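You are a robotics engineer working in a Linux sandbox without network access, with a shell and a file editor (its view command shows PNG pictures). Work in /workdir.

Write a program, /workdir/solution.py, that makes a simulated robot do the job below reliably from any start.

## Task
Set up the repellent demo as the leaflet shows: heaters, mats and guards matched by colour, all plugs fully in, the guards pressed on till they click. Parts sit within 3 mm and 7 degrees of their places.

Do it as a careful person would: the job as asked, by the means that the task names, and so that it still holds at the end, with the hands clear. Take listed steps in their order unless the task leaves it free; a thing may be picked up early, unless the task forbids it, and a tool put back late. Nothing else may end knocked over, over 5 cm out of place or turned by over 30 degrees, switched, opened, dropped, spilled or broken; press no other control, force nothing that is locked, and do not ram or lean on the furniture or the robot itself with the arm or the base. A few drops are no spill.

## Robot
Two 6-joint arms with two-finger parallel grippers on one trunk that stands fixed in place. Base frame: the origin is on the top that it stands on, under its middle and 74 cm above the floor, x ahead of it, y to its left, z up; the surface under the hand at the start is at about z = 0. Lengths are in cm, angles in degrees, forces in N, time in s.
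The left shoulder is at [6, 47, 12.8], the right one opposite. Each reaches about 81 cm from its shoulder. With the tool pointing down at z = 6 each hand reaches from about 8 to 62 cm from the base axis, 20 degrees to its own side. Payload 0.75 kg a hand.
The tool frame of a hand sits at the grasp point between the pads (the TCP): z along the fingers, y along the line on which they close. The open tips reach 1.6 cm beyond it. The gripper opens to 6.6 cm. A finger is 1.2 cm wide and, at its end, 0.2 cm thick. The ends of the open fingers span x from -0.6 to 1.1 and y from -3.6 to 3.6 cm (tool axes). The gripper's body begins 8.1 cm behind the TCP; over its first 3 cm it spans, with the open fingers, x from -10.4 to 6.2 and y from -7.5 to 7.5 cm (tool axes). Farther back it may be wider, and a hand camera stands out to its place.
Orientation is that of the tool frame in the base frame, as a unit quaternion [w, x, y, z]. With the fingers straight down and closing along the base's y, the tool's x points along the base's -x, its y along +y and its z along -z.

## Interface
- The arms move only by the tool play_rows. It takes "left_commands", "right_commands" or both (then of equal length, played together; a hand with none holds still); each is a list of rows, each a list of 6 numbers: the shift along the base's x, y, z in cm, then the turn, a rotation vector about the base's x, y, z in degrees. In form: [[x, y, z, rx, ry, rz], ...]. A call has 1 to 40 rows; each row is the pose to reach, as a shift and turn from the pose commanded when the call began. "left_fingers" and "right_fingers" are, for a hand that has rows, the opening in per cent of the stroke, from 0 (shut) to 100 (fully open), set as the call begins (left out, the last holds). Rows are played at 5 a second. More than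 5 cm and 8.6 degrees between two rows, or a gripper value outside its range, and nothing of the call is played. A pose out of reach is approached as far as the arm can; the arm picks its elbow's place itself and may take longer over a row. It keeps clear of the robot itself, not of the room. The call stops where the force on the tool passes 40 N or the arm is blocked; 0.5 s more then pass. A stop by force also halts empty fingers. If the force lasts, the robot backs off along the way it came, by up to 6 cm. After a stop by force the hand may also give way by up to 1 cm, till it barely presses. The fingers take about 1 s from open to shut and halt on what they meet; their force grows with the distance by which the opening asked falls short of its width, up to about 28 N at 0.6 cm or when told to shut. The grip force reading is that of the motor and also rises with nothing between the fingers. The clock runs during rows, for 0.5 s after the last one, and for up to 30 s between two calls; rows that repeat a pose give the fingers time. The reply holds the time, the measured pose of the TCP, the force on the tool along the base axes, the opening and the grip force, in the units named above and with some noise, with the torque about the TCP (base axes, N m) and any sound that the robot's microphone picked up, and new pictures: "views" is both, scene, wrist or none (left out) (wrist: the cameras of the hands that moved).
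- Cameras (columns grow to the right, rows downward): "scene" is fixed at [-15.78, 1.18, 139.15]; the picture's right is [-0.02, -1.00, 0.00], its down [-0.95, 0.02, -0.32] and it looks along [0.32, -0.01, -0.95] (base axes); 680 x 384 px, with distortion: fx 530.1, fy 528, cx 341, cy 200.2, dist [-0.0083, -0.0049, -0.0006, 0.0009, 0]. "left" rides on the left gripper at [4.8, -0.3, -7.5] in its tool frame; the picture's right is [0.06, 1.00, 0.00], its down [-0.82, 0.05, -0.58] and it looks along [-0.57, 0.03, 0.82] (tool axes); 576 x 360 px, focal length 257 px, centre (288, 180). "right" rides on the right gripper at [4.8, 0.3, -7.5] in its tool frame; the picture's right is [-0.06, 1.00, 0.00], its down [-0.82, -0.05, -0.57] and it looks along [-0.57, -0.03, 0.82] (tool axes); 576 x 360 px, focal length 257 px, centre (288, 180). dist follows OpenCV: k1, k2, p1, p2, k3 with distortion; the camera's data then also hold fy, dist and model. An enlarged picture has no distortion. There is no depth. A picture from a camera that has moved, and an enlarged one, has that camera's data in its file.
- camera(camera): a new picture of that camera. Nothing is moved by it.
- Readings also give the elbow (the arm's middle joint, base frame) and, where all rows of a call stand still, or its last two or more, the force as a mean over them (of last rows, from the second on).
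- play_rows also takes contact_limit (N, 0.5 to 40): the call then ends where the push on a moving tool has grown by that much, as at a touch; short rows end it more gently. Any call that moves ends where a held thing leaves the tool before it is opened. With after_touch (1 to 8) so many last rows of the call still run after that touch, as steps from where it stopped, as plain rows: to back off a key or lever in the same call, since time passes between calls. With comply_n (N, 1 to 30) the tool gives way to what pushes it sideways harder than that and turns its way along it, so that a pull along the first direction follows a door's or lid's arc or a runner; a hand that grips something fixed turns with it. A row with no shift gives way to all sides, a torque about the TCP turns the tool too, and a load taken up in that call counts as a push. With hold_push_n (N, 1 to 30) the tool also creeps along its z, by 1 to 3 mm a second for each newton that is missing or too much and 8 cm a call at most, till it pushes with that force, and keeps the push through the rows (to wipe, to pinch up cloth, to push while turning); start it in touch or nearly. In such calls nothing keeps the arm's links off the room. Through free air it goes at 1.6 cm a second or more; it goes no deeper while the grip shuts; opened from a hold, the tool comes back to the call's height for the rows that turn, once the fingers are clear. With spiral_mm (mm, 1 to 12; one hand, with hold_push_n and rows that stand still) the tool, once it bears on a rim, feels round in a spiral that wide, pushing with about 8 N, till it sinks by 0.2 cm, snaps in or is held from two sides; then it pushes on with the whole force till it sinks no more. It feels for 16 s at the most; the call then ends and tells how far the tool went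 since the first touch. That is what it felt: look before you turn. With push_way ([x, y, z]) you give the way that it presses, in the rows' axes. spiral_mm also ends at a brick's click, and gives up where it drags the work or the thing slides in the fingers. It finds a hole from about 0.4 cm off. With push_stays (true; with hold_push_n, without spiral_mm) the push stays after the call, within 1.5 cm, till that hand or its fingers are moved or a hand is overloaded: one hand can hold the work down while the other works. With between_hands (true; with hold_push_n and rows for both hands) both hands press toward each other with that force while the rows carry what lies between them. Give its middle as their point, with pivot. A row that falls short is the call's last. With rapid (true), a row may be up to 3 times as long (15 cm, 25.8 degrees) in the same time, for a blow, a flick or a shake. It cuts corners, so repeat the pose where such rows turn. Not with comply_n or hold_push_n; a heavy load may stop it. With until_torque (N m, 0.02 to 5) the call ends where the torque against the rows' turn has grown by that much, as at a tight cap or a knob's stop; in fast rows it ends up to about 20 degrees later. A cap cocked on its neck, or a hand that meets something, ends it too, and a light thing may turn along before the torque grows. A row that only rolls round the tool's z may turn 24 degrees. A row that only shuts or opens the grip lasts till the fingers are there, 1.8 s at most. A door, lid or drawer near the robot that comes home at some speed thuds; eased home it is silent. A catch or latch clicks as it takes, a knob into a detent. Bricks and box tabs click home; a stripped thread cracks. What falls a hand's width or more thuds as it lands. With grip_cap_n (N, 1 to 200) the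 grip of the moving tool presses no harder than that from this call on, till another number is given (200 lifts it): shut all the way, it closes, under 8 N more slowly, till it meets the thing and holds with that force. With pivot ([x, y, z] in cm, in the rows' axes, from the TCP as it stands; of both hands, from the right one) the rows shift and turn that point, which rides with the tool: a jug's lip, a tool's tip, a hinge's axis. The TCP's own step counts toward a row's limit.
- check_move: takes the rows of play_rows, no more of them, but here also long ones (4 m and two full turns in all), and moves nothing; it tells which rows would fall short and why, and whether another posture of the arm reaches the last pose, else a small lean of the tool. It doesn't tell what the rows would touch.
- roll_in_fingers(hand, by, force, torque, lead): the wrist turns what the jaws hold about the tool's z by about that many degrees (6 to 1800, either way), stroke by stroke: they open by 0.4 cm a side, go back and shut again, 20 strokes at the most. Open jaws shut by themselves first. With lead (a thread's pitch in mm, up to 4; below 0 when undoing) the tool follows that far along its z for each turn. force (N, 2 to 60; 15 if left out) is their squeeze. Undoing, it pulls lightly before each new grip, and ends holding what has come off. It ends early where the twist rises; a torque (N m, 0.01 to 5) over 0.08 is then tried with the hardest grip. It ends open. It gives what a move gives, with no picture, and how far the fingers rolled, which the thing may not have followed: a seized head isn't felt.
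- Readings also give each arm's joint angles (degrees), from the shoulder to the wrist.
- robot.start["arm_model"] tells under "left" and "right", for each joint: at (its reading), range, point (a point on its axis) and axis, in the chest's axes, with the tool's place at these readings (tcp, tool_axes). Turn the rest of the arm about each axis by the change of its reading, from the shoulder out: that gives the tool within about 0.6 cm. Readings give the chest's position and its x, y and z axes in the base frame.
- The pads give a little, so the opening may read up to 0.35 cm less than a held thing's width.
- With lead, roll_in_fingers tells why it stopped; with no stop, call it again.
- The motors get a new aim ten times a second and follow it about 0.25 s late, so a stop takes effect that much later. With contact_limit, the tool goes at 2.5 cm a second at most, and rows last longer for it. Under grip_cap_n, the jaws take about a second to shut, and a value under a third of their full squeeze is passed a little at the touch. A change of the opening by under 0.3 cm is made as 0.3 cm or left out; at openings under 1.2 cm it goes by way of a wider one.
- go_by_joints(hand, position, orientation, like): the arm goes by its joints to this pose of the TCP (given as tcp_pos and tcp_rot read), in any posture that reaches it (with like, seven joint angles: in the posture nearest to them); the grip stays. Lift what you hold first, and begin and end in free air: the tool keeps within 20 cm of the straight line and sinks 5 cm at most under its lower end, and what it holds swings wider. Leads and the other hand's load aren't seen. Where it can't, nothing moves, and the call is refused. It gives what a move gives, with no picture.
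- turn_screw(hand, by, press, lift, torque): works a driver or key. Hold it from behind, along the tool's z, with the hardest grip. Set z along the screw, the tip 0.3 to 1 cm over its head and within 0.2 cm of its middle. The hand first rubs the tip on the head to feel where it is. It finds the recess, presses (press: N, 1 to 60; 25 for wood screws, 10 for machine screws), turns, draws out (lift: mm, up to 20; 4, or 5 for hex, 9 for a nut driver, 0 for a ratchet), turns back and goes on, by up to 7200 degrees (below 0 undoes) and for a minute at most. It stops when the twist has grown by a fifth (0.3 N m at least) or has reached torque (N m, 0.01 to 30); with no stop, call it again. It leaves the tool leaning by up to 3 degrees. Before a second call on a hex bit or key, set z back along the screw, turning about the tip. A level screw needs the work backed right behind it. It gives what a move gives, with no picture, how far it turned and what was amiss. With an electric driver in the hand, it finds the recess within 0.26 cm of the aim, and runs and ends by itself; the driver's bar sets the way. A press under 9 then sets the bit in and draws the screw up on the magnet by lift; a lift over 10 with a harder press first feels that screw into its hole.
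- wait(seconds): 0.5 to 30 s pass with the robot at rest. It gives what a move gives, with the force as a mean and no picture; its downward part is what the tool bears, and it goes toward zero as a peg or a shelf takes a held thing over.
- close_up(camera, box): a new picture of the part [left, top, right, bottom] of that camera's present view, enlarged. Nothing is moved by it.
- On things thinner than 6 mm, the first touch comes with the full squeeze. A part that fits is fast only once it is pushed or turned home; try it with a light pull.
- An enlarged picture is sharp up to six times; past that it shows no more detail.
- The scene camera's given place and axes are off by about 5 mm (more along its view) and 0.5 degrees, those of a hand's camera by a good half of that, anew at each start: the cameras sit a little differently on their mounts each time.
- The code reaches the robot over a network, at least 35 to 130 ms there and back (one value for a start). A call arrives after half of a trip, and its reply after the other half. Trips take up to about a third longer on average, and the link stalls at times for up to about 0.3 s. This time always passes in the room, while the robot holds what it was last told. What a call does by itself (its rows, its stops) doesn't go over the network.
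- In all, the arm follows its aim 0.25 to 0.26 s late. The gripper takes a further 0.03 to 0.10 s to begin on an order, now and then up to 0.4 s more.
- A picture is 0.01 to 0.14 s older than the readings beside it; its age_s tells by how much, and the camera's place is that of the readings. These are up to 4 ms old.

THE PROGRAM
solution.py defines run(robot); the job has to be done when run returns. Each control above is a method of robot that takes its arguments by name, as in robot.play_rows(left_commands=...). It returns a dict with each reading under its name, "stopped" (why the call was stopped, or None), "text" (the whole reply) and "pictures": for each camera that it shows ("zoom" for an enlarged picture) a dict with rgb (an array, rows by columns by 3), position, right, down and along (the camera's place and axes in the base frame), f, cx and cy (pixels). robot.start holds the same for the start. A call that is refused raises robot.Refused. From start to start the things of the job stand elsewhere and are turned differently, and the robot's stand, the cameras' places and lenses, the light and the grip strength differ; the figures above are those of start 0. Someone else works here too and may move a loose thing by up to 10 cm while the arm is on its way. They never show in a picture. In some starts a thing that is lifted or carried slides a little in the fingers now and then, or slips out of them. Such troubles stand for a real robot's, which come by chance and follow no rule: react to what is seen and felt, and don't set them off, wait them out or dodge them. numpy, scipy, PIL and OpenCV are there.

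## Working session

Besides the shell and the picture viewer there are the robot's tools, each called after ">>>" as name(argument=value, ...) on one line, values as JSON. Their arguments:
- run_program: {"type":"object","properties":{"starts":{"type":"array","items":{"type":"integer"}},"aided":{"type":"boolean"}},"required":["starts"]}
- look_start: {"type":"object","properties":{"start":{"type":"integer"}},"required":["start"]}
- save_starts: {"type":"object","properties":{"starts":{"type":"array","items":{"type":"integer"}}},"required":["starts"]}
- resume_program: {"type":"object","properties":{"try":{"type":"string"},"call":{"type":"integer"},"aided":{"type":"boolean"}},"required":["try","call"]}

Start 0 reads:
t: 0.0
left_tcp_pos: [32.96, 13.07, 22.59]
left_tcp_rot: [-0.003, 0.0, 1.0, 0.005]
left_ft_force: [0.2, -0.2, 0.4]
left_wrist_torque: [0.02, 0.0, 0.04]
left_gripper_width: 6.6
left_gripper_force: 0.1
left_joint angles: [51.6, 15.3, 0.0, 70.1, 0.0, 95.3, 51.5]
left_elbow: [14.5, 36.3, 40.2]
right_tcp_pos: [31.76, -15.73, 26.48]
right_tcp_rot: [-0.004, -0.001, 1.0, -0.003]
right_ft_force: [0.3, -0.2, 1.2]
right_wrist_torque: [0.01, -0.01, 0.01]
right_gripper_width: 6.6
right_gripper_force: 0.1
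right_joint angles: [50.5, 10.1, 0.0, 70.0, 0.2, 100.4, 50.3]
right_elbow: [13.1, -38.39, 41.31]
chest position: [-0.01, 0.01, 12.8]
chest axes: [[1.0, -0.0002, 0.0], [0.0002, 1.0, 0.0], [0.0, 0.0, 1.0]]
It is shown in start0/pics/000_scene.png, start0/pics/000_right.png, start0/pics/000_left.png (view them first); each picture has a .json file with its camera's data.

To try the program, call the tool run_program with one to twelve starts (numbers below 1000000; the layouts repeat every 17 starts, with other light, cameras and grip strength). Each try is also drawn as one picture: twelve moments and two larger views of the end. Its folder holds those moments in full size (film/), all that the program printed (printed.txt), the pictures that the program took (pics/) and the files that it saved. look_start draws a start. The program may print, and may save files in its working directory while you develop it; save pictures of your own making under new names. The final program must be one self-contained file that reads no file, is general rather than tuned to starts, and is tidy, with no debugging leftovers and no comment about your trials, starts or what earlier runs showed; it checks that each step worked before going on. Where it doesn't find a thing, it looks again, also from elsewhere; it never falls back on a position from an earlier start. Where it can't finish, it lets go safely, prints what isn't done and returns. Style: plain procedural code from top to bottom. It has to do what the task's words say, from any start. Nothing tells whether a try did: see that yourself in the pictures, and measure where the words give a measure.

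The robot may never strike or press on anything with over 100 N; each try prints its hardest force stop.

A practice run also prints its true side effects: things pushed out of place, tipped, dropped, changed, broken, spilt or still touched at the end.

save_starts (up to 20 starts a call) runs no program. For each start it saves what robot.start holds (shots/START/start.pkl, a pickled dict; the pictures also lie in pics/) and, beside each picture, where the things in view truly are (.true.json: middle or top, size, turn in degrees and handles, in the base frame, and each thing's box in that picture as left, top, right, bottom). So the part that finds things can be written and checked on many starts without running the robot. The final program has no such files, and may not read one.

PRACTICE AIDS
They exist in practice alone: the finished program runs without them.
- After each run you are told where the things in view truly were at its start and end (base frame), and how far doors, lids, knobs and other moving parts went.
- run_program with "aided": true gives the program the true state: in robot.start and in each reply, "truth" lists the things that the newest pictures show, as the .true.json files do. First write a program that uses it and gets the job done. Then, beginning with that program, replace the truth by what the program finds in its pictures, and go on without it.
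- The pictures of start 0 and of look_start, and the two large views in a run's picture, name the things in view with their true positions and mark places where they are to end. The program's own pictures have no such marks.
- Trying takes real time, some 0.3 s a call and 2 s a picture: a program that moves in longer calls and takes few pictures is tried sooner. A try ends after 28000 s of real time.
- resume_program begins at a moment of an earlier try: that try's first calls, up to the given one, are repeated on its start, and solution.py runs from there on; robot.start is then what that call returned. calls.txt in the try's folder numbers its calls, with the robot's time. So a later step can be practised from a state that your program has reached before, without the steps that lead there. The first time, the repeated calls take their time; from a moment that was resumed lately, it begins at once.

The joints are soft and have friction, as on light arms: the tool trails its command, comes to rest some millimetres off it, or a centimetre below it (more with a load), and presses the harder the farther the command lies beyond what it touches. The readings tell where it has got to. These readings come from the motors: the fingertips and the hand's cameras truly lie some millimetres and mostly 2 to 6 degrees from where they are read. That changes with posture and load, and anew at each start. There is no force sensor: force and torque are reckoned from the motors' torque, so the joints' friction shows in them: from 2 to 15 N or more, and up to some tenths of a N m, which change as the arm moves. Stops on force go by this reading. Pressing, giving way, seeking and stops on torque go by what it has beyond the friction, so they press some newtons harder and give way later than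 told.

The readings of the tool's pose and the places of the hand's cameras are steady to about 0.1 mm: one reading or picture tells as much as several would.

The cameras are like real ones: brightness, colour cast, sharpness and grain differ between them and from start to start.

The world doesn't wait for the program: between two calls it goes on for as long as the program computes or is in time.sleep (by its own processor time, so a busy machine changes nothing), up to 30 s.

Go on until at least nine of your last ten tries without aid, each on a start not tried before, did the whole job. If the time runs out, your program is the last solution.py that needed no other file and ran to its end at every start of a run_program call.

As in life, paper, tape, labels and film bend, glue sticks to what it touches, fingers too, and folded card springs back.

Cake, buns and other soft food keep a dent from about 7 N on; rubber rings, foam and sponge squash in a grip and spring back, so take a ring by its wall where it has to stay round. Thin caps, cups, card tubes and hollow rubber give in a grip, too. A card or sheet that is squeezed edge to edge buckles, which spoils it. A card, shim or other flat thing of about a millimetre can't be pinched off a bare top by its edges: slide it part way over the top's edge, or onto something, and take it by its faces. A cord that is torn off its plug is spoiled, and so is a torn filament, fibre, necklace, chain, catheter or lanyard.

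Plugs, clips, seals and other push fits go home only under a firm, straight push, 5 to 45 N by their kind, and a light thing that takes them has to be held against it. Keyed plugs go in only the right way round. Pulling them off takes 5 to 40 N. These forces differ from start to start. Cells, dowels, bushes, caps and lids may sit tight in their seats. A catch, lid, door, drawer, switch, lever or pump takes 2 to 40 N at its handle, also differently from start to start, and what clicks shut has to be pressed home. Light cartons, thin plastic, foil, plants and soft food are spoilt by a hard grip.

```bash
cd /workdir; ls -laR . | head -50; cat start0/pics/*.json; nproc; python3 -V
```

```text
.:
total 16
drwxr-xr-x  4 agent agent 4096 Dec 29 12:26 .
drwxr-xr-x 22 root  root  4096 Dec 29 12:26 ..
drwxr-xr-x  2 agent agent 4096 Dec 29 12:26 pics
drwxr-xr-x  3 agent agent 4096 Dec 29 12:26 start0

./pics:
total 8
drwxr-xr-x 2 agent agent 4096 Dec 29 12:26 .
drwxr-xr-x 4 agent agent 4096 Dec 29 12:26 ..

./start0:
total 12
drwxr-xr-x 3 agent agent 4096 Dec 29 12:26 .
drwxr-xr-x 4 agent agent 4096 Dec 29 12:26 ..
drwxr-xr-x 2 agent agent 4096 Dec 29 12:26 pics

./start0/pics:
total 936
drwxr-xr-x 2 agent agent   4096 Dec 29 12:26 .
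drwxr-xr-x 3 agent agent   4096 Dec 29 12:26 ..
-rw-r--r-- 1 agent agent    193 Jan  1  1970 000_left.json
-rw-r--r-- 1 agent agent 298105 Jan  1  1970 000_left.png
-rw-r--r-- 1 agent agent    196 Jan  1  1970 000_right.json
-rw-r--r-- 1 agent agent 324046 Jan  1  1970 000_right.png
-rw-r--r-- 1 agent agent    275 Jan  1  1970 000_scene.json
-rw-r--r-- 1 agent agent 309613 Jan  1  1970 000_scene.png
{"position": [28.21, 12.8, 30.09], "right": [-0.059, 0.9982, 0.0099], "down": [0.8207, 0.0429, 0.5698], "along": [0.5684, 0.0417, -0.8217], "f": 257.3, "cx": 288.0, "cy": 180.0, "age_s": 0.113}{"position": [26.99, -15.43, 33.94], "right": [0.0576, 0.9983, -0.0067], "down": [0.821, -0.0436, 0.5692], "along": [0.568, -0.0383, -0.8222], "f": 257.3, "cx": 288.0, "cy": 180.0, "age_s": 0.127}{"position": [-15.78, 1.18, 139.15], "right": [-0.0219, -0.9998, 0.0], "down": [-0.9482, 0.0208, -0.317], "along": [0.317, -0.0069, -0.9484], "f": 530.1, "cx": 341.0, "cy": 200.2, "fy": 528.0, "dist": [-0.0083, -0.0049, -0.0006, 0.0009, 0], "model": "radial", "age_s": 0.118}2
Python 3.13.15
```

View /workdir/start0/pics/000_scene.png

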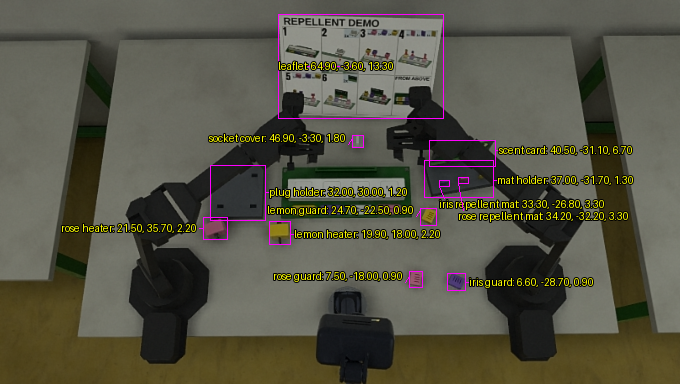

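View /workdir/start0/pics/000_right.png

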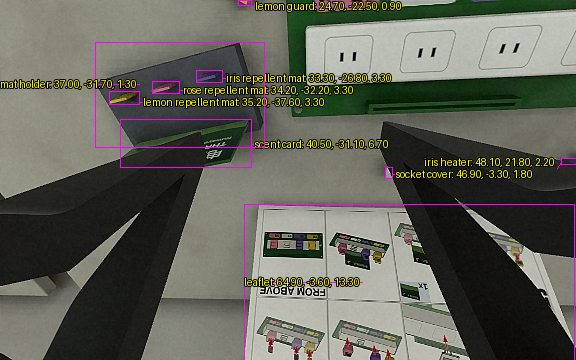

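View /workdir/start0/pics/000_left.png

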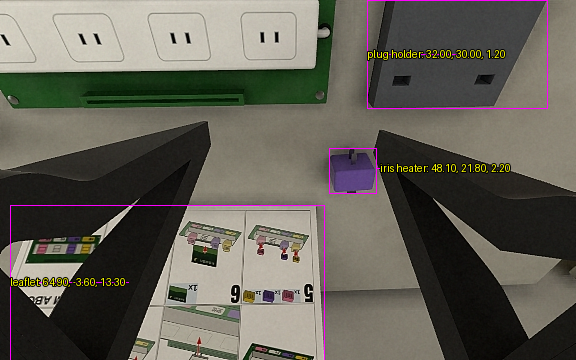

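>>> save_starts(starts=[0,1,2,3,4,5,6,7,8,9,10,11,12,13,14,15,16])

```text
shots/0: start.pkl, pics/000_scene.true.json, pics/000_right.true.json, pics/000_left.true.json
shots/1: start.pkl, pics/000_scene.true.json, pics/000_right.true.json, pics/000_left.true.json
shots/2: start.pkl, pics/000_scene.true.json, pics/000_right.true.json, pics/000_left.true.json
shots/3: start.pkl, pics/000_scene.true.json, pics/000_right.true.json, pics/000_left.true.json
shots/4: start.pkl, pics/000_scene.true.json, pics/000_right.true.json, pics/000_left.true.json
shots/5: start.pkl, pics/000_scene.true.json, pics/000_right.true.json, pics/000_left.true.json
shots/6: start.pkl, pics/000_scene.true.json, pics/000_right.true.json, pics/000_left.true.json
shots/7: start.pkl, pics/000_scene.true.json, pics/000_right.true.json, pics/000_left.true.json
shots/8: start.pkl, pics/000_scene.true.json, pics/000_right.true.json, pics/000_left.true.json
shots/9: start.pkl, pics/000_scene.true.json, pics/000_right.true.json, pics/000_left.true.json
shots/10: start.pkl, pics/000_scene.true.json, pics/000_right.true.json, pics/000_left.true.json
shots/11: start.pkl, pics/000_scene.true.json, pics/000_right.true.json, pics/000_left.true.json
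shots/12: start.pkl, pics/000_scene.true.json, pics/000_right.true.json, pics/000_left.true.json
shots/13: start.pkl, pics/000_scene.true.json, pics/000_right.true.json, pics/000_left.true.json
shots/14: start.pkl, pics/000_scene.true.json, pics/000_right.true.json, pics/000_left.true.json
shots/15: start.pkl, pics/000_scene.true.json, pics/000_right.true.json, pics/000_left.true.json
shots/16: start.pkl, pics/000_scene.true.json, pics/000_right.true.json, pics/000_left.true.json
```

```bash
cd /workdir; ls -R shots | head -40; cat shots/0/pics/*.true.json; python3 -c "
import pickle
d=pickle.load(open('shots/0/start.pkl','rb'))
for k,v in d.items():
    if k!='pictures': print(k, v)
for k,v in d['pictures'].items(): print(k,{a:(b if a!='rgb' else b.shape) for a,b in v.items()})
"
```

```text
shots:
0
1
10
11
12
13
14
15
16
2
3
4
5
6
7
8
9

shots/0:
pics
start.pkl

shots/0/pics:
000_left.json
000_left.png
000_left.true.json
000_right.json
000_right.png
000_right.true.json
000_scene.json
000_scene.png
000_scene.true.json

shots/1:
pics
start.pkl

shots/1/pics:
000_left.json
{"time_s": 0.0, "things": [{"name": "lemon repellent mat", "centre": [35.2, -37.6, 3.3], "size": [2.2, 0.3, 3.5], "yaw": -80.0, "tilt": 0, "foot_top_z": [1.5, 5.0]}, {"name": "iris repellent mat", "centre": [33.3, -26.8, 3.3], "size": [2.2, 0.3, 3.5], "yaw": -80.0, "tilt": 0, "foot_top_z": [1.5, 5.0]}, {"name": "rose repellent mat", "centre": [34.2, -32.2, 3.3], "size": [2.2, 0.3, 3.5], "yaw": -80.0, "tilt": 0, "foot_top_z": [1.5, 5.0]}, {"name": "scent card", "centre": [40.5, -31.1, 6.7], "size": [16.0, 0.3, 12.5], "yaw": -80.0, "tilt": 0, "foot_top_z": [0.4, 12.9]}, {"name": "lemon heater", "centre": [19.9, 18.0, 2.2], "size": [4.4, 5.2, 5.8], "yaw": -177.0, "tilt": 90, "foot_top_z": [0.0, 4.4]}, {"name":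 "lemon guard", "centre": [24.7, -22.5, 0.9], "size": [3.6, 1.8, 2.9], "yaw": -27.0, "tilt": 90, "foot_top_z": [0.0, 1.8]}, {"name": "iris heater", "centre": [48.1, 21.8, 2.2], "size": [4.4, 5.2, 5.8], "yaw": -177.0, "tilt": 90, "foot_top_z": [0.0, 4.4], "box": [329, 148, 376, 193]}, {"name": "iris guard", "centre": [6.6, -28.7, 0.9], "size": [3.6, 1.8, 2.9], "yaw": 64.0, "tilt": 90, "foot_top_z": [0.0, 1.8]}, {"name": "rose heater", "centre": [21.5, 35.7, 2.2], "size": [4.4, 5.2, 5.8], "yaw": 20.0, "tilt": 90, "foot_top_z": [0.0, 4.4]}, {"name": "rose guard", "centre": [7.5, -18.0, 0.9], "size": [3.6, 1.8, 2.9], "yaw": -10.0, "tilt": 90, "foot_top_z": [0.0, 1.8]}, {"name": "socket cover", "centre": [46.9, -3.3, 1.8], "size": [3.6, 3.2, 3.5], "yaw": -2.0, "tilt": 0, "foot_top_z": [0.0, 3.5]}, {"name": "plug holder", "centre": [32.0, 30.0, 1.2], "size": [14.0, 15.0, 2.4], "yaw": -90.0, "tilt": 0, "foot_top_z": [0.0, 2.4], "box": [367, 0, 547, 108]}, {"name": "mat holder", "centre": [37.0, -31.7, 1.3], "size": [18.0, 10.0, 2.6], "yaw": -80.0, "tilt": 0, "foot_top_z": [0.0, 2.6]}, {"name": "leaflet", "centre": [64.9, -3.6, 13.3], "size": [42.0, 19.3, 26.5], "yaw": -92.0, "tilt": 0, "foot_top_z": [0.0, 26.5], "box": [10, 205, 324, 360]}]}{"time_s": 0.0, "things": [{"name": "lemon repellent mat", "centre": [35.2, -37.6, 3.3], "size": [2.2, 0.3, 3.5], "yaw": -80.0, "tilt": 0, "foot_top_z": [1.5, 5.0], "box": [109, 91, 139, 104]}, {"name": "iris repellent mat", "centre": [33.3, -26.8, 3.3], "size": [2.2, 0.3, 3.5], "yaw": -80.0, "tilt": 0, "foot_top_z": [1.5, 5.0], "box": [196, 70, 222, 82]}, {"name": "rose repellent mat", "centre": [34.2, -32.2, 3.3], "size": [2.2, 0.3, 3.5], "yaw": -80.0, "tilt": 0, "foot_top_z": [1.5, 5.0], "box": [152, 81, 179, 93]}, {"name": "scent card",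 "centre": [40.5, -31.1, 6.7], "size": [16.0, 0.3, 12.5], "yaw": -80.0, "tilt": 0, "foot_top_z": [0.4, 12.9], "box": [120, 119, 251, 167]}, {"name": "lemon heater", "centre": [19.9, 18.0, 2.2], "size": [4.4, 5.2, 5.8], "yaw": -177.0, "tilt": 90, "foot_top_z": [0.0, 4.4]}, {"name": "lemon guard", "centre": [24.7, -22.5, 0.9], "size": [3.6, 1.8, 2.9], "yaw": -27.0, "tilt": 90, "foot_top_z": [0.0, 1.8], "box": [238, 0, 251, 5]}, {"name": "iris heater", "centre": [48.1, 21.8, 2.2], "size": [4.4, 5.2, 5.8], "yaw": -177.0, "tilt": 90, "foot_top_z": [0.0, 4.4], "box": [561, 158, 576, 164]}, {"name": "iris guard", "centre": [6.6, -28.7, 0.9], "size": [3.6, 1.8, 2.9], "yaw": 64.0, "tilt": 90, "foot_top_z": [0.0, 1.8]}, {"name": "rose heater", "centre": [21.5, 35.7, 2.2], "size": [4.4, 5.2, 5.8], "yaw": 20.0, "tilt": 90, "foot_top_z": [0.0, 4.4]}, {"name": "rose guard", "centre": [7.5, -18.0, 0.9], "size": [3.6, 1.8, 2.9], "yaw": -10.0, "tilt": 90, "foot_top_z": [0.0, 1.8]}, {"name": "socket cover", "centre": [46.9, -3.3, 1.8], "size": [3.6, 3.2, 3.5], "yaw": -2.0, "tilt": 0, "foot_top_z": [0.0, 3.5], "box": [385, 167, 392, 178]}, {"name": "plug holder", "centre": [32.0, 30.0, 1.2], "size": [14.0, 15.0, 2.4], "yaw": -90.0, "tilt": 0, "foot_top_z": [0.0, 2.4]}, {"name": "mat holder", "centre": [37.0, -31.7, 1.3], "size": [18.0, 10.0, 2.6], "yaw": -80.0, "tilt": 0, "foot_top_z": [0.0, 2.6], "box": [95, 42, 264, 147]}, {"name": "leaflet", "centre": [64.9, -3.6, 13.3], "size": [42.0, 19.3, 26.5], "yaw": -92.0, "tilt": 0, "foot_top_z": [0.0, 26.5], "box": [244, 204, 574, 360]}]}{"time_s": 0.0, "things": [{"name": "lemon repellent mat", "centre": [35.2, -37.6, 3.3], "size": [2.2, 0.3, 3.5], "yaw": -80.0, "tilt": 0, "foot_top_z": [1.5, 5.0]}, {"name": "iris repellent mat", "centre": [33.3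, -26.8, 3.3], "size": [2.2, 0.3, 3.5], "yaw": -80.0, "tilt": 0, "foot_top_z": [1.5, 5.0], "box": [439, 180, 449, 186]}, {"name": "rose repellent mat", "centre": [34.2, -32.2, 3.3], "size": [2.2, 0.3, 3.5], "yaw": -80.0, "tilt": 0, "foot_top_z": [1.5, 5.0], "box": [458, 177, 468, 183]}, {"name": "scent card", "centre": [40.5, -31.1, 6.7], "size": [16.0, 0.3, 12.5], "yaw": -80.0, "tilt": 0, "foot_top_z": [0.4, 12.9], "box": [429, 140, 495, 166]}, {"name": "lemon heater", "centre": [19.9, 18.0, 2.2], "size": [4.4, 5.2, 5.8], "yaw": -177.0, "tilt": 90, "foot_top_z": [0.0, 4.4], "box": [269, 221, 290, 244]}, {"name": "lemon guard", "centre": [24.7, -22.5, 0.9], "size": [3.6, 1.8, 2.9], "yaw": -27.0, "tilt": 90, "foot_top_z": [0.0, 1.8], "box": [420, 208, 436, 225]}, {"name": "iris heater", "centre": [48.1, 21.8, 2.2], "size": [4.4, 5.2, 5.8], "yaw": -177.0, "tilt": 90, "foot_top_z": [0.0, 4.4]}, {"name": "iris guard", "centre": [6.6, -28.7, 0.9], "size": [3.6, 1.8, 2.9], "yaw": 64.0, "tilt": 90, "foot_top_z": [0.0, 1.8], "box": [447, 273, 465, 290]}, {"name": "rose heater", "centre": [21.5, 35.7, 2.2], "size": [4.4, 5.2, 5.8], "yaw": 20.0, "tilt": 90, "foot_top_z": [0.0, 4.4], "box": [203, 217, 227, 239]}, {"name": "rose guard", "centre": [7.5, -18.0, 0.9], "size": [3.6, 1.8, 2.9], "yaw": -10.0, "tilt": 90, "foot_top_z": [0.0, 1.8], "box": [409, 271, 422, 287]}, {"name": "socket cover", "centre": [46.9, -3.3, 1.8], "size": [3.6, 3.2, 3.5], "yaw": -2.0, "tilt": 0, "foot_top_z": [0.0, 3.5], "box": [352, 135, 363, 147]}, {"name": "plug holder", "centre": [32.0, 30.0, 1.2], "size": [14.0, 15.0, 2.4], "yaw": -90.0, "tilt": 0, "foot_top_z": [0.0, 2.4], "box": [210, 165, 265, 220]}, {"name": "mat holder", "centre": [37.0, -31.7, 1.3], "size": [18.0, 10.0, 2.6], "yaw": -80.0, "tilt":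 0, "foot_top_z": [0.0, 2.6], "box": [424, 160, 493, 197]}, {"name": "leaflet", "centre": [64.9, -3.6, 13.3], "size": [42.0, 19.3, 26.5], "yaw": -92.0, "tilt": 0, "foot_top_z": [0.0, 26.5], "box": [278, 14, 443, 118]}]}stopped None
text t: 0.0
left_tcp_pos: [32.96, 13.07, 22.59]
left_tcp_rot: [-0.003, 0.0, 1.0, 0.005]
left_ft_force: [0.2, -0.2, 0.4]
left_wrist_torque: [0.02, 0.0, 0.04]
left_gripper_width: 6.6
left_gripper_force: 0.1
left_joint angles: [51.6, 15.3, 0.0, 70.1, 0.0, 95.3, 51.5]
left_elbow: [14.5, 36.3, 40.2]
right_tcp_pos: [31.76, -15.73, 26.48]
right_tcp_rot: [-0.004, -0.001, 1.0, -0.003]
right_ft_force: [0.3, -0.2, 1.2]
right_wrist_torque: [0.01, -0.01, 0.01]
right_gripper_width: 6.6
right_gripper_force: 0.1
right_joint angles: [50.5, 10.1, 0.0, 70.0, 0.2, 100.4, 50.3]
right_elbow: [13.1, -38.39, 41.31]
chest position: [-0.01, 0.01, 12.8]
chest axes: [[1.0, -0.0002, 0.0], [0.0002, 1.0, 0.0], [0.0, 0.0, 1.0]]
t 0.0
left_tcp_pos [32.96, 13.07, 22.59]
left_tcp_rot [-0.003, 0.0, 1.0, 0.005]
left_ft_force [0.2, -0.2, 0.4]
left_wrist_torque [0.02, 0.0, 0.04]
left_gripper_width 6.6
left_gripper_force 0.1
left_joint angles [51.6, 15.3, 0.0, 70.1, 0.0, 95.3, 51.5]
left_elbow [14.5, 36.3, 40.2]
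right_tcp_pos [31.76, -15.73, 26.48]
right_tcp_rot [-0.004, -0.001, 1.0, -0.003]
right_ft_force [0.3, -0.2, 1.2]
right_wrist_torque [0.01, -0.01, 0.01]
right_gripper_width 6.6
right_gripper_force 0.1
right_joint angles [50.5, 10.1, 0.0, 70.0, 0.2, 100.4, 50.3]
right_elbow [13.1, -38.39, 41.31]
chest position [-0.01, 0.01, 12.8]
chest axes [[1.0, -0.0002, 0.0], [0.0002, 1.0, 0.0], [0.0, 0.0, 1.0]]
arm_model {'left': {'at': [51.56, 15.3, 0.0, 70.11, -0.03, 95.3, 51.48], 'range': [[-175.0, 175.0], [-104.0, 70.0], [0.0, 0.0], [2.0, 178.0], [-175.0, 175.0], [-105.0, 126.0], [-175.0, 175.0]], 'point': [[6.0, 47.0, -4.8], [6.0, 47.0, 0.0], [6.0, 47.0, 0.0], [14.49, 36.3, 27.37], [26.89, 20.68, 28.97], [33.08, 12.87, 29.77], [33.01, 12.98, 19.3]], 'axis': [[0.0, 0.0, -1.0], [0.7833, 0.6216, 0.0], [0.0, 0.0, 0.0], [0.7833, 0.6216, 0.0], [-0.6196, 0.7808, -0.08], [0.7833, 0.6217, 0.0006], [0.0073, -0.0101, 0.9999]], 'slides': [False, False, False, False, False, False, False], 'tcp': [32.94, 13.08, 9.8], 'tool_axes': [[-1.0, 0.0007, 0.0065], [0.0007, 0.9999, 0.0101], [-0.0065, 0.0101, -0.9999]]}, 'right': {'at': [50.46, 10.12, 0.0, 69.97, 0.15, 100.43, 50.3], 'range': [[-175.0, 175.0], [-104.0, 70.0], [0.0, 0.0], [2.0, 178.0], [-175.0, 175.0], [-105.0, 126.0], [-175.0, 175.0]], 'point': [[6.0, -47.0, -4.8], [6.0, -47.0, 0.0], [6.0, -47.0, 0.0], [13.09, -38.41, 28.49], [25.63, -23.22, 31.93], [31.9, -15.62, 33.65], [31.82, -15.68, 23.18]], 'axis': [[0.0, 0.0, 1.0], [-0.7712, 0.6367, 0.0], [0.0, 0.0, 0.0], [-0.7712, 0.6367, 0.0], [0.6272, 0.7597, 0.172], [-0.7714, 0.6363, 0.0026], [-0.0078, -0.0054, -1.0]], 'slides': [False, False, False, False, False, False, False], 'tcp': [31.75, -15.73, 13.68], 'tool_axes': [[-1.0, -0.0024, 0.0071], [-0.0025, 1.0, -0.0054], [-0.0071, -0.0054, -1.0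]]}}
scene {'position': array([-15.78,   1.18, 139.15]), 'right': array([-0.0219, -0.9998,  0.    ]), 'down': array([-0.9482,  0.0208, -0.317 ]), 'along': array([ 0.317 , -0.0069, -0.9484]), 'f': 530.1, 'cx': 341.0, 'cy': 200.2, 'fy': 528.0, 'dist': array([-0.0083, -0.0049, -0.0006,  0.0009,  0.    ]), 'model': 'radial', 'age_s': 0.118, 'rgb': (384, 680, 3)}
right {'position': array([ 26.99, -15.43,  33.94]), 'right': array([ 0.0576,  0.9983, -0.0067]), 'down': array([ 0.821 , -0.0436,  0.5692]), 'along': array([ 0.568 , -0.0383, -0.8222]), 'f': 257.3, 'cx': 288.0, 'cy': 180.0, 'age_s': 0.127, 'rgb': (360, 576, 3)}
left {'position': array([28.21, 12.8 , 30.09]), 'right': array([-0.059 ,  0.9982,  0.0099]), 'down': array([0.8207, 0.0429, 0.5698]), 'along': array([ 0.5684,  0.0417, -0.8217]), 'f': 257.3, 'cx': 288.0, 'cy': 180.0, 'age_s': 0.113, 'rgb': (360, 576, 3)}
```

```bash
cd /workdir; mkdir -p tmp; cat > solution.py <<'E'
import numpy as np, cv2
def save(n,p): cv2.imwrite(n, cv2.cvtColor(p['rgb'],cv2.COLOR_RGB2BGR))
def run(robot):
    print([m for m in dir(robot)])
    r=robot.close_up(camera='scene', box=[270,5,450,125]); print(r['text']); save('leaf.png', r['pictures']['zoom'])
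    print({k:(v if k!='rgb' else v.shape) for k,v in r['pictures']['zoom'].items()})
    r=robot.close_up(camera='scene', box=[275,20,365,75]); save('leaf1.png', r['pictures']['zoom'])
    r=robot.close_up(camera='scene', box=[355,20,445,75]); save('leaf2.png', r['pictures']['zoom'])
    r=robot.play_rows(left_commands=[[-1*i,3*i,0.5*i,0,0,0] for i in range(1,11)], right_commands=[[-1*i,-3*i,0.5*i,0,0,0] for i in range(1,11)], views='both')
    print(r['text'])
    r=robot.close_up(camera='scene', box=[275,65,365,120]); save('leaf3.png', r['pictures']['zoom'])
    r=robot.close_up(camera='scene', box=[355,65,445,120]); save('leaf4.png', r['pictures']['zoom'])
    r=robot.close_up(camera='scene', box=[270,150,440,240]); save('strip.png', r['pictures']['zoom'])
E
python3 - <<'E'
import cv2, numpy as np
ims=[cv2.imread(f'/workdir/shots/{i}/pics/000_scene.png')[0:330,150:560] for i in range(17)]
ims.append(np.zeros_like(ims[0]))
cv2.imwrite('/workdir/tmp/m1.png', np.vstack([np.hstack(ims[r*3:r*3+3]) for r in range(3)]))
cv2.imwrite('/workdir/tmp/m2.png', np.vstack([np.hstack(ims[r*3:r*3+3]) for r in range(3,6)]))
E
```

```text
(no output)
```

>>> run_program(starts=[0], aided=true)

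```text
start 0: the program ran to its end; ended at 3 s after 7 calls; force stops 0; side effects: none; picture: runs/002_start0/film.png
truly, at the start (base frame, cm): lemon repellent mat middle [35.2, -37.6, 3.3], turned -80.0 degrees; iris repellent mat middle [33.3, -26.8, 3.3], turned -80.0 degrees; rose repellent mat middle [34.2, -32.2, 3.3], turned -80.0 degrees; scent card middle [40.5, -31.1, 6.7], turned -80.0 degrees; lemon heater middle [19.9, 18.0, 2.2], turned -177.0 degrees; lemon guard middle [24.7, -22.5, 0.9], turned -27.0 degrees; iris heater middle [48.1, 21.8, 2.2], turned -177.0 degrees; iris guard middle [6.6, -28.7, 0.9], turned 64.0 degrees; rose heater middle [21.5, 35.7, 2.2], turned 20.0 degrees; rose guard middle [7.5, -18.0, 0.9], turned -10.0 degrees; socket cover middle [46.9, -3.3, 1.8], turned -2.0 degrees; plug holder middle [32.0, 30.0, 1.2], turned -90.0 degrees; mat holder middle [37.0, -31.7, 1.3], turned -80.0 degrees; leaflet middle [64.9, -3.6, 13.3], turned -92.0 degrees
truly, at the end (base frame, cm): lemon repellent mat middle [35.2, -37.6, 3.3], turned -80.0 degrees; iris repellent mat middle [33.3, -26.8, 3.3], turned -80.0 degrees; rose repellent mat middle [34.2, -32.2, 3.3], turned -80.0 degrees; scent card middle [40.5, -31.1, 6.7], turned -80.0 degrees; lemon heater middle [19.9, 18.0, 2.2], turned -177.0 degrees; lemon guard middle [24.7, -22.5, 0.9], turned -27.0 degrees; iris heater middle [48.1, 21.8, 2.2], turned -177.0 degrees; iris guard middle [6.6, -28.7, 0.9], turned 64.0 degrees; rose heater middle [21.5, 35.7, 2.2], turned 20.0 degrees; rose guard middle [7.5, -18.0, 0.9], turned -10.0 degrees; socket cover middle [46.9, -3.3, 1.8], turned -2.0 degrees; plug holder middle [32.0, 30.0, 1.2], turned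 -90.0 degrees; mat holder middle [37.0, -31.7, 1.3], turned -80.0 degrees
['Refused', '__class__', '__delattr__', '__dict__', '__dir__', '__doc__', '__eq__', '__firstlineno__', '__format__', '__ge__', '__getattr__', '__getattribute__', '__getstate__', '__gt__', '__hash__', '__init__', '__init_subclass__', '__le__', '__lt__', '__module__', '__ne__', '__new__', '__reduce__', '__reduce_ex__', '__repr__', '__setattr__', '__sizeof__', '__static_attributes__', '__str__', '__subclasshook__', '__weakref__', '_answer', '_n', 'start']
3.19 times; it has an f, cx and cy of its own
{'position': array([-15.78,   1.18, 139.15]), 'right': array([-0.0219, -0.9998,  0.    ]), 'down': array([-0.9482,  0.0208, -0.317 ]), 'along': array([ 0.317 , -0.0069, -0.9484]), 'f': 1690.4, 'cx': 279.6, 'cy': 625.5, 'age_s': 0.117, 'rgb': (385, 680, 3)}
t: 3.0
left_tcp_pos: [23.26, 42.97, 28.18]
left_tcp_rot: [-0.001, 0.003, 1.0, -0.003]
left_ft_force: [4.7, -1.4, 4.3]
left_wrist_torque: [-0.08, -0.14, 0.01]
left_gripper_width: 6.6
left_gripper_force: 0.1
left_joint angles: [12.8, -33.2, 0.0, 109.7, 0.4, 103.6, 12.6]
left_elbow: [-5.19, 49.5, 41.21]
right_tcp_pos: [22.04, -45.64, 32.08]
right_tcp_rot: [-0.003, -0.002, 1.0, 0.003]
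right_ft_force: [4.6, 1.6, 4.1]
right_wrist_torque: [-0.04, -0.15, -0.05]
right_gripper_width: 6.6
right_gripper_force: 0.1
right_joint angles: [4.5, -33.7, 0.0, 102.2, 0.3, 111.9, 4.3]
right_elbow: [-5.62, -47.89, 41.11]
left joints allow a turn about the tool's z of: [180.0, -160.0]
right joints allow a turn about the tool's z of: [170.0, -170.0]
chest position: [-0.01, 0.01, 12.8]
chest axes: [[1.0, 0.0, 0.0], [0.0, 1.0, 0.0], [0.0, 0.0, 1.0]]
```

```bash
cd /workdir; ls -R runs/002_start0; cat runs/002_start0/calls.txt
```

```text
runs/002_start0:
calls.txt
film
film.png
leaf.png
leaf1.png
leaf2.png
leaf3.png
leaf4.png
pics
printed.txt
solution.py
strip.png

runs/002_start0/film:
00_0s.png
01_0s.png
02_0s.png
03_3s.png
04_3s.png
05_3s.png
06_3s.png
07_3s.png
08_3s.png
09_3s.png
10_3s.png
11_3s.png

runs/002_start0/pics:
000_left.json
000_left.png
000_right.json
000_right.png
000_scene.json
000_scene.png
001_zoom.json
001_zoom.png
002_zoom.json
002_zoom.png
003_zoom.json
003_zoom.png
004_left.json
004_left.png
004_right.json
004_right.png
004_scene.json
004_scene.png
005_zoom.json
005_zoom.png
006_zoom.json
006_zoom.png
007_zoom.json
007_zoom.png
1 0.1 s close_up
2 0.2 s close_up
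3 0.3 s close_up
4 3.0 s play_rows
5 3.1 s close_up
6 3.3 s close_up
7 3.4 s close_up
```

View /workdir/tmp/m1.png

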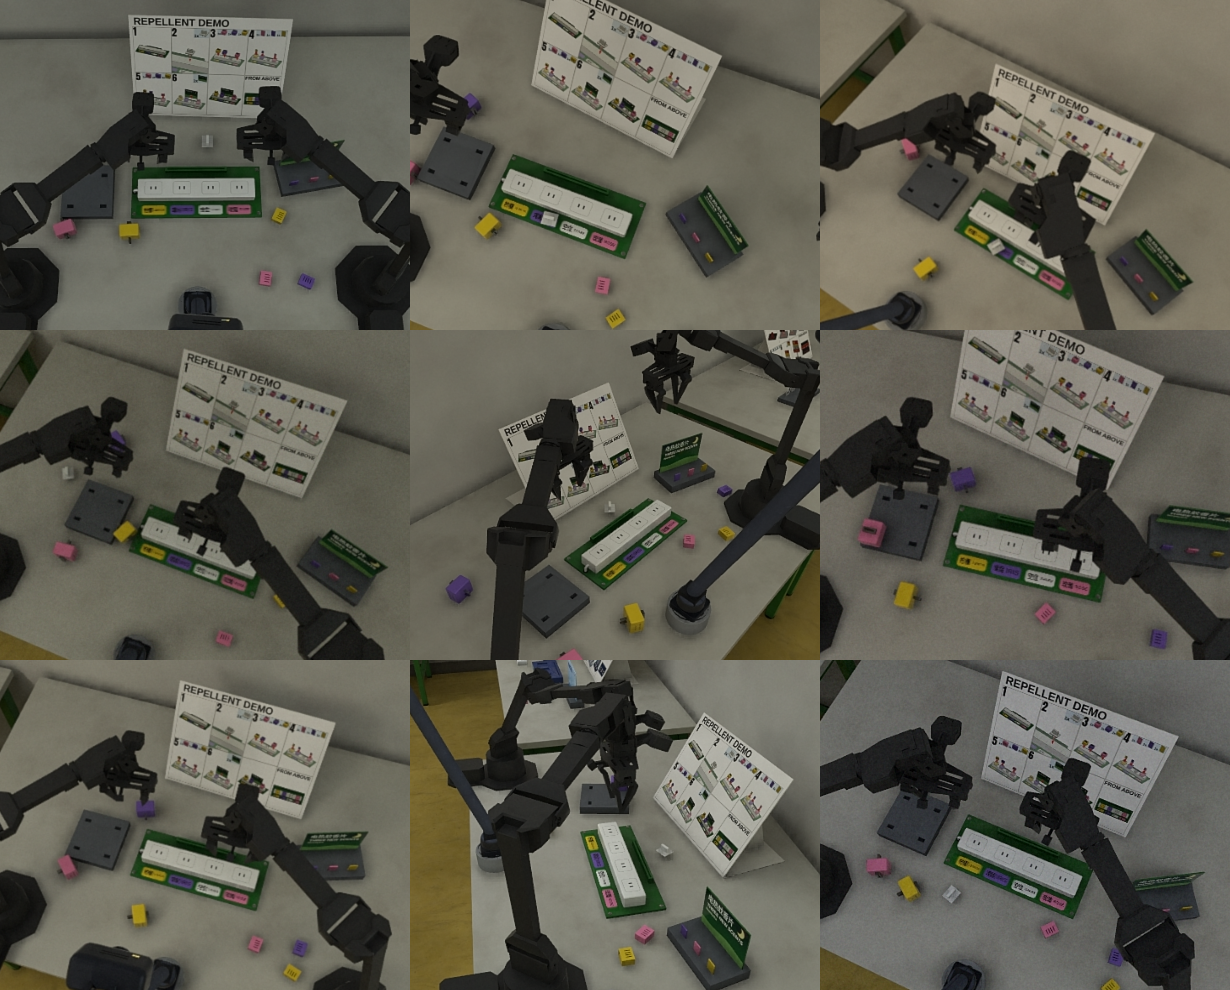

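View /workdir/runs/002_start0/film.png

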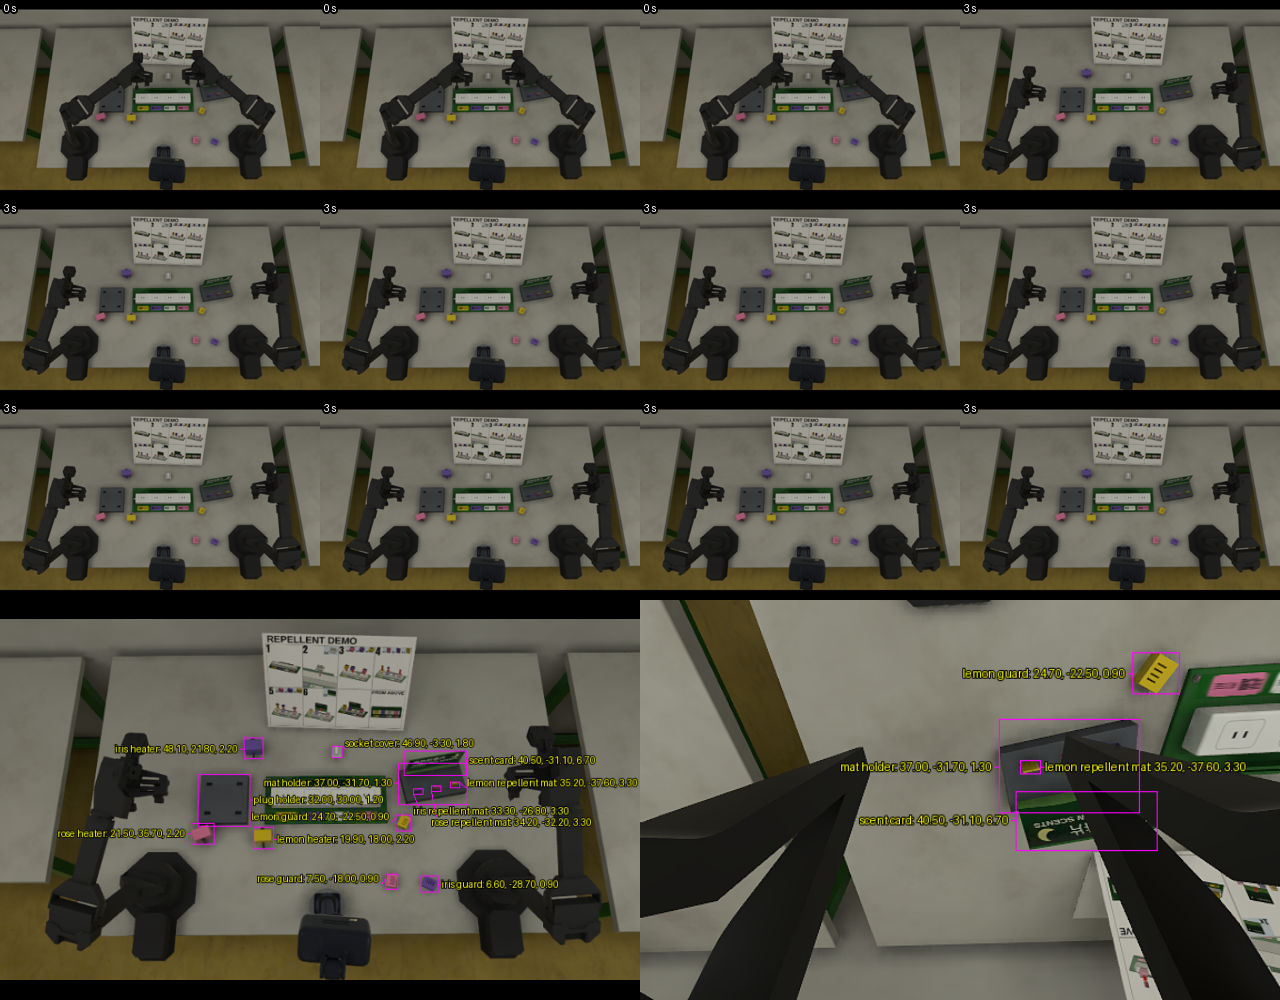

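```bash
cd /workdir; python3 - <<'E'
import cv2, numpy as np
r='runs/002_start0/'
a=[cv2.resize(cv2.imread(r+f'leaf{i}.png'),(1000,600),interpolation=cv2.INTER_CUBIC) for i in (1,2,3,4)]
cv2.imwrite('tmp/a.png', np.vstack([np.hstack(a[:2]),np.hstack(a[2:])]))
E
```

```text
(no output)
```

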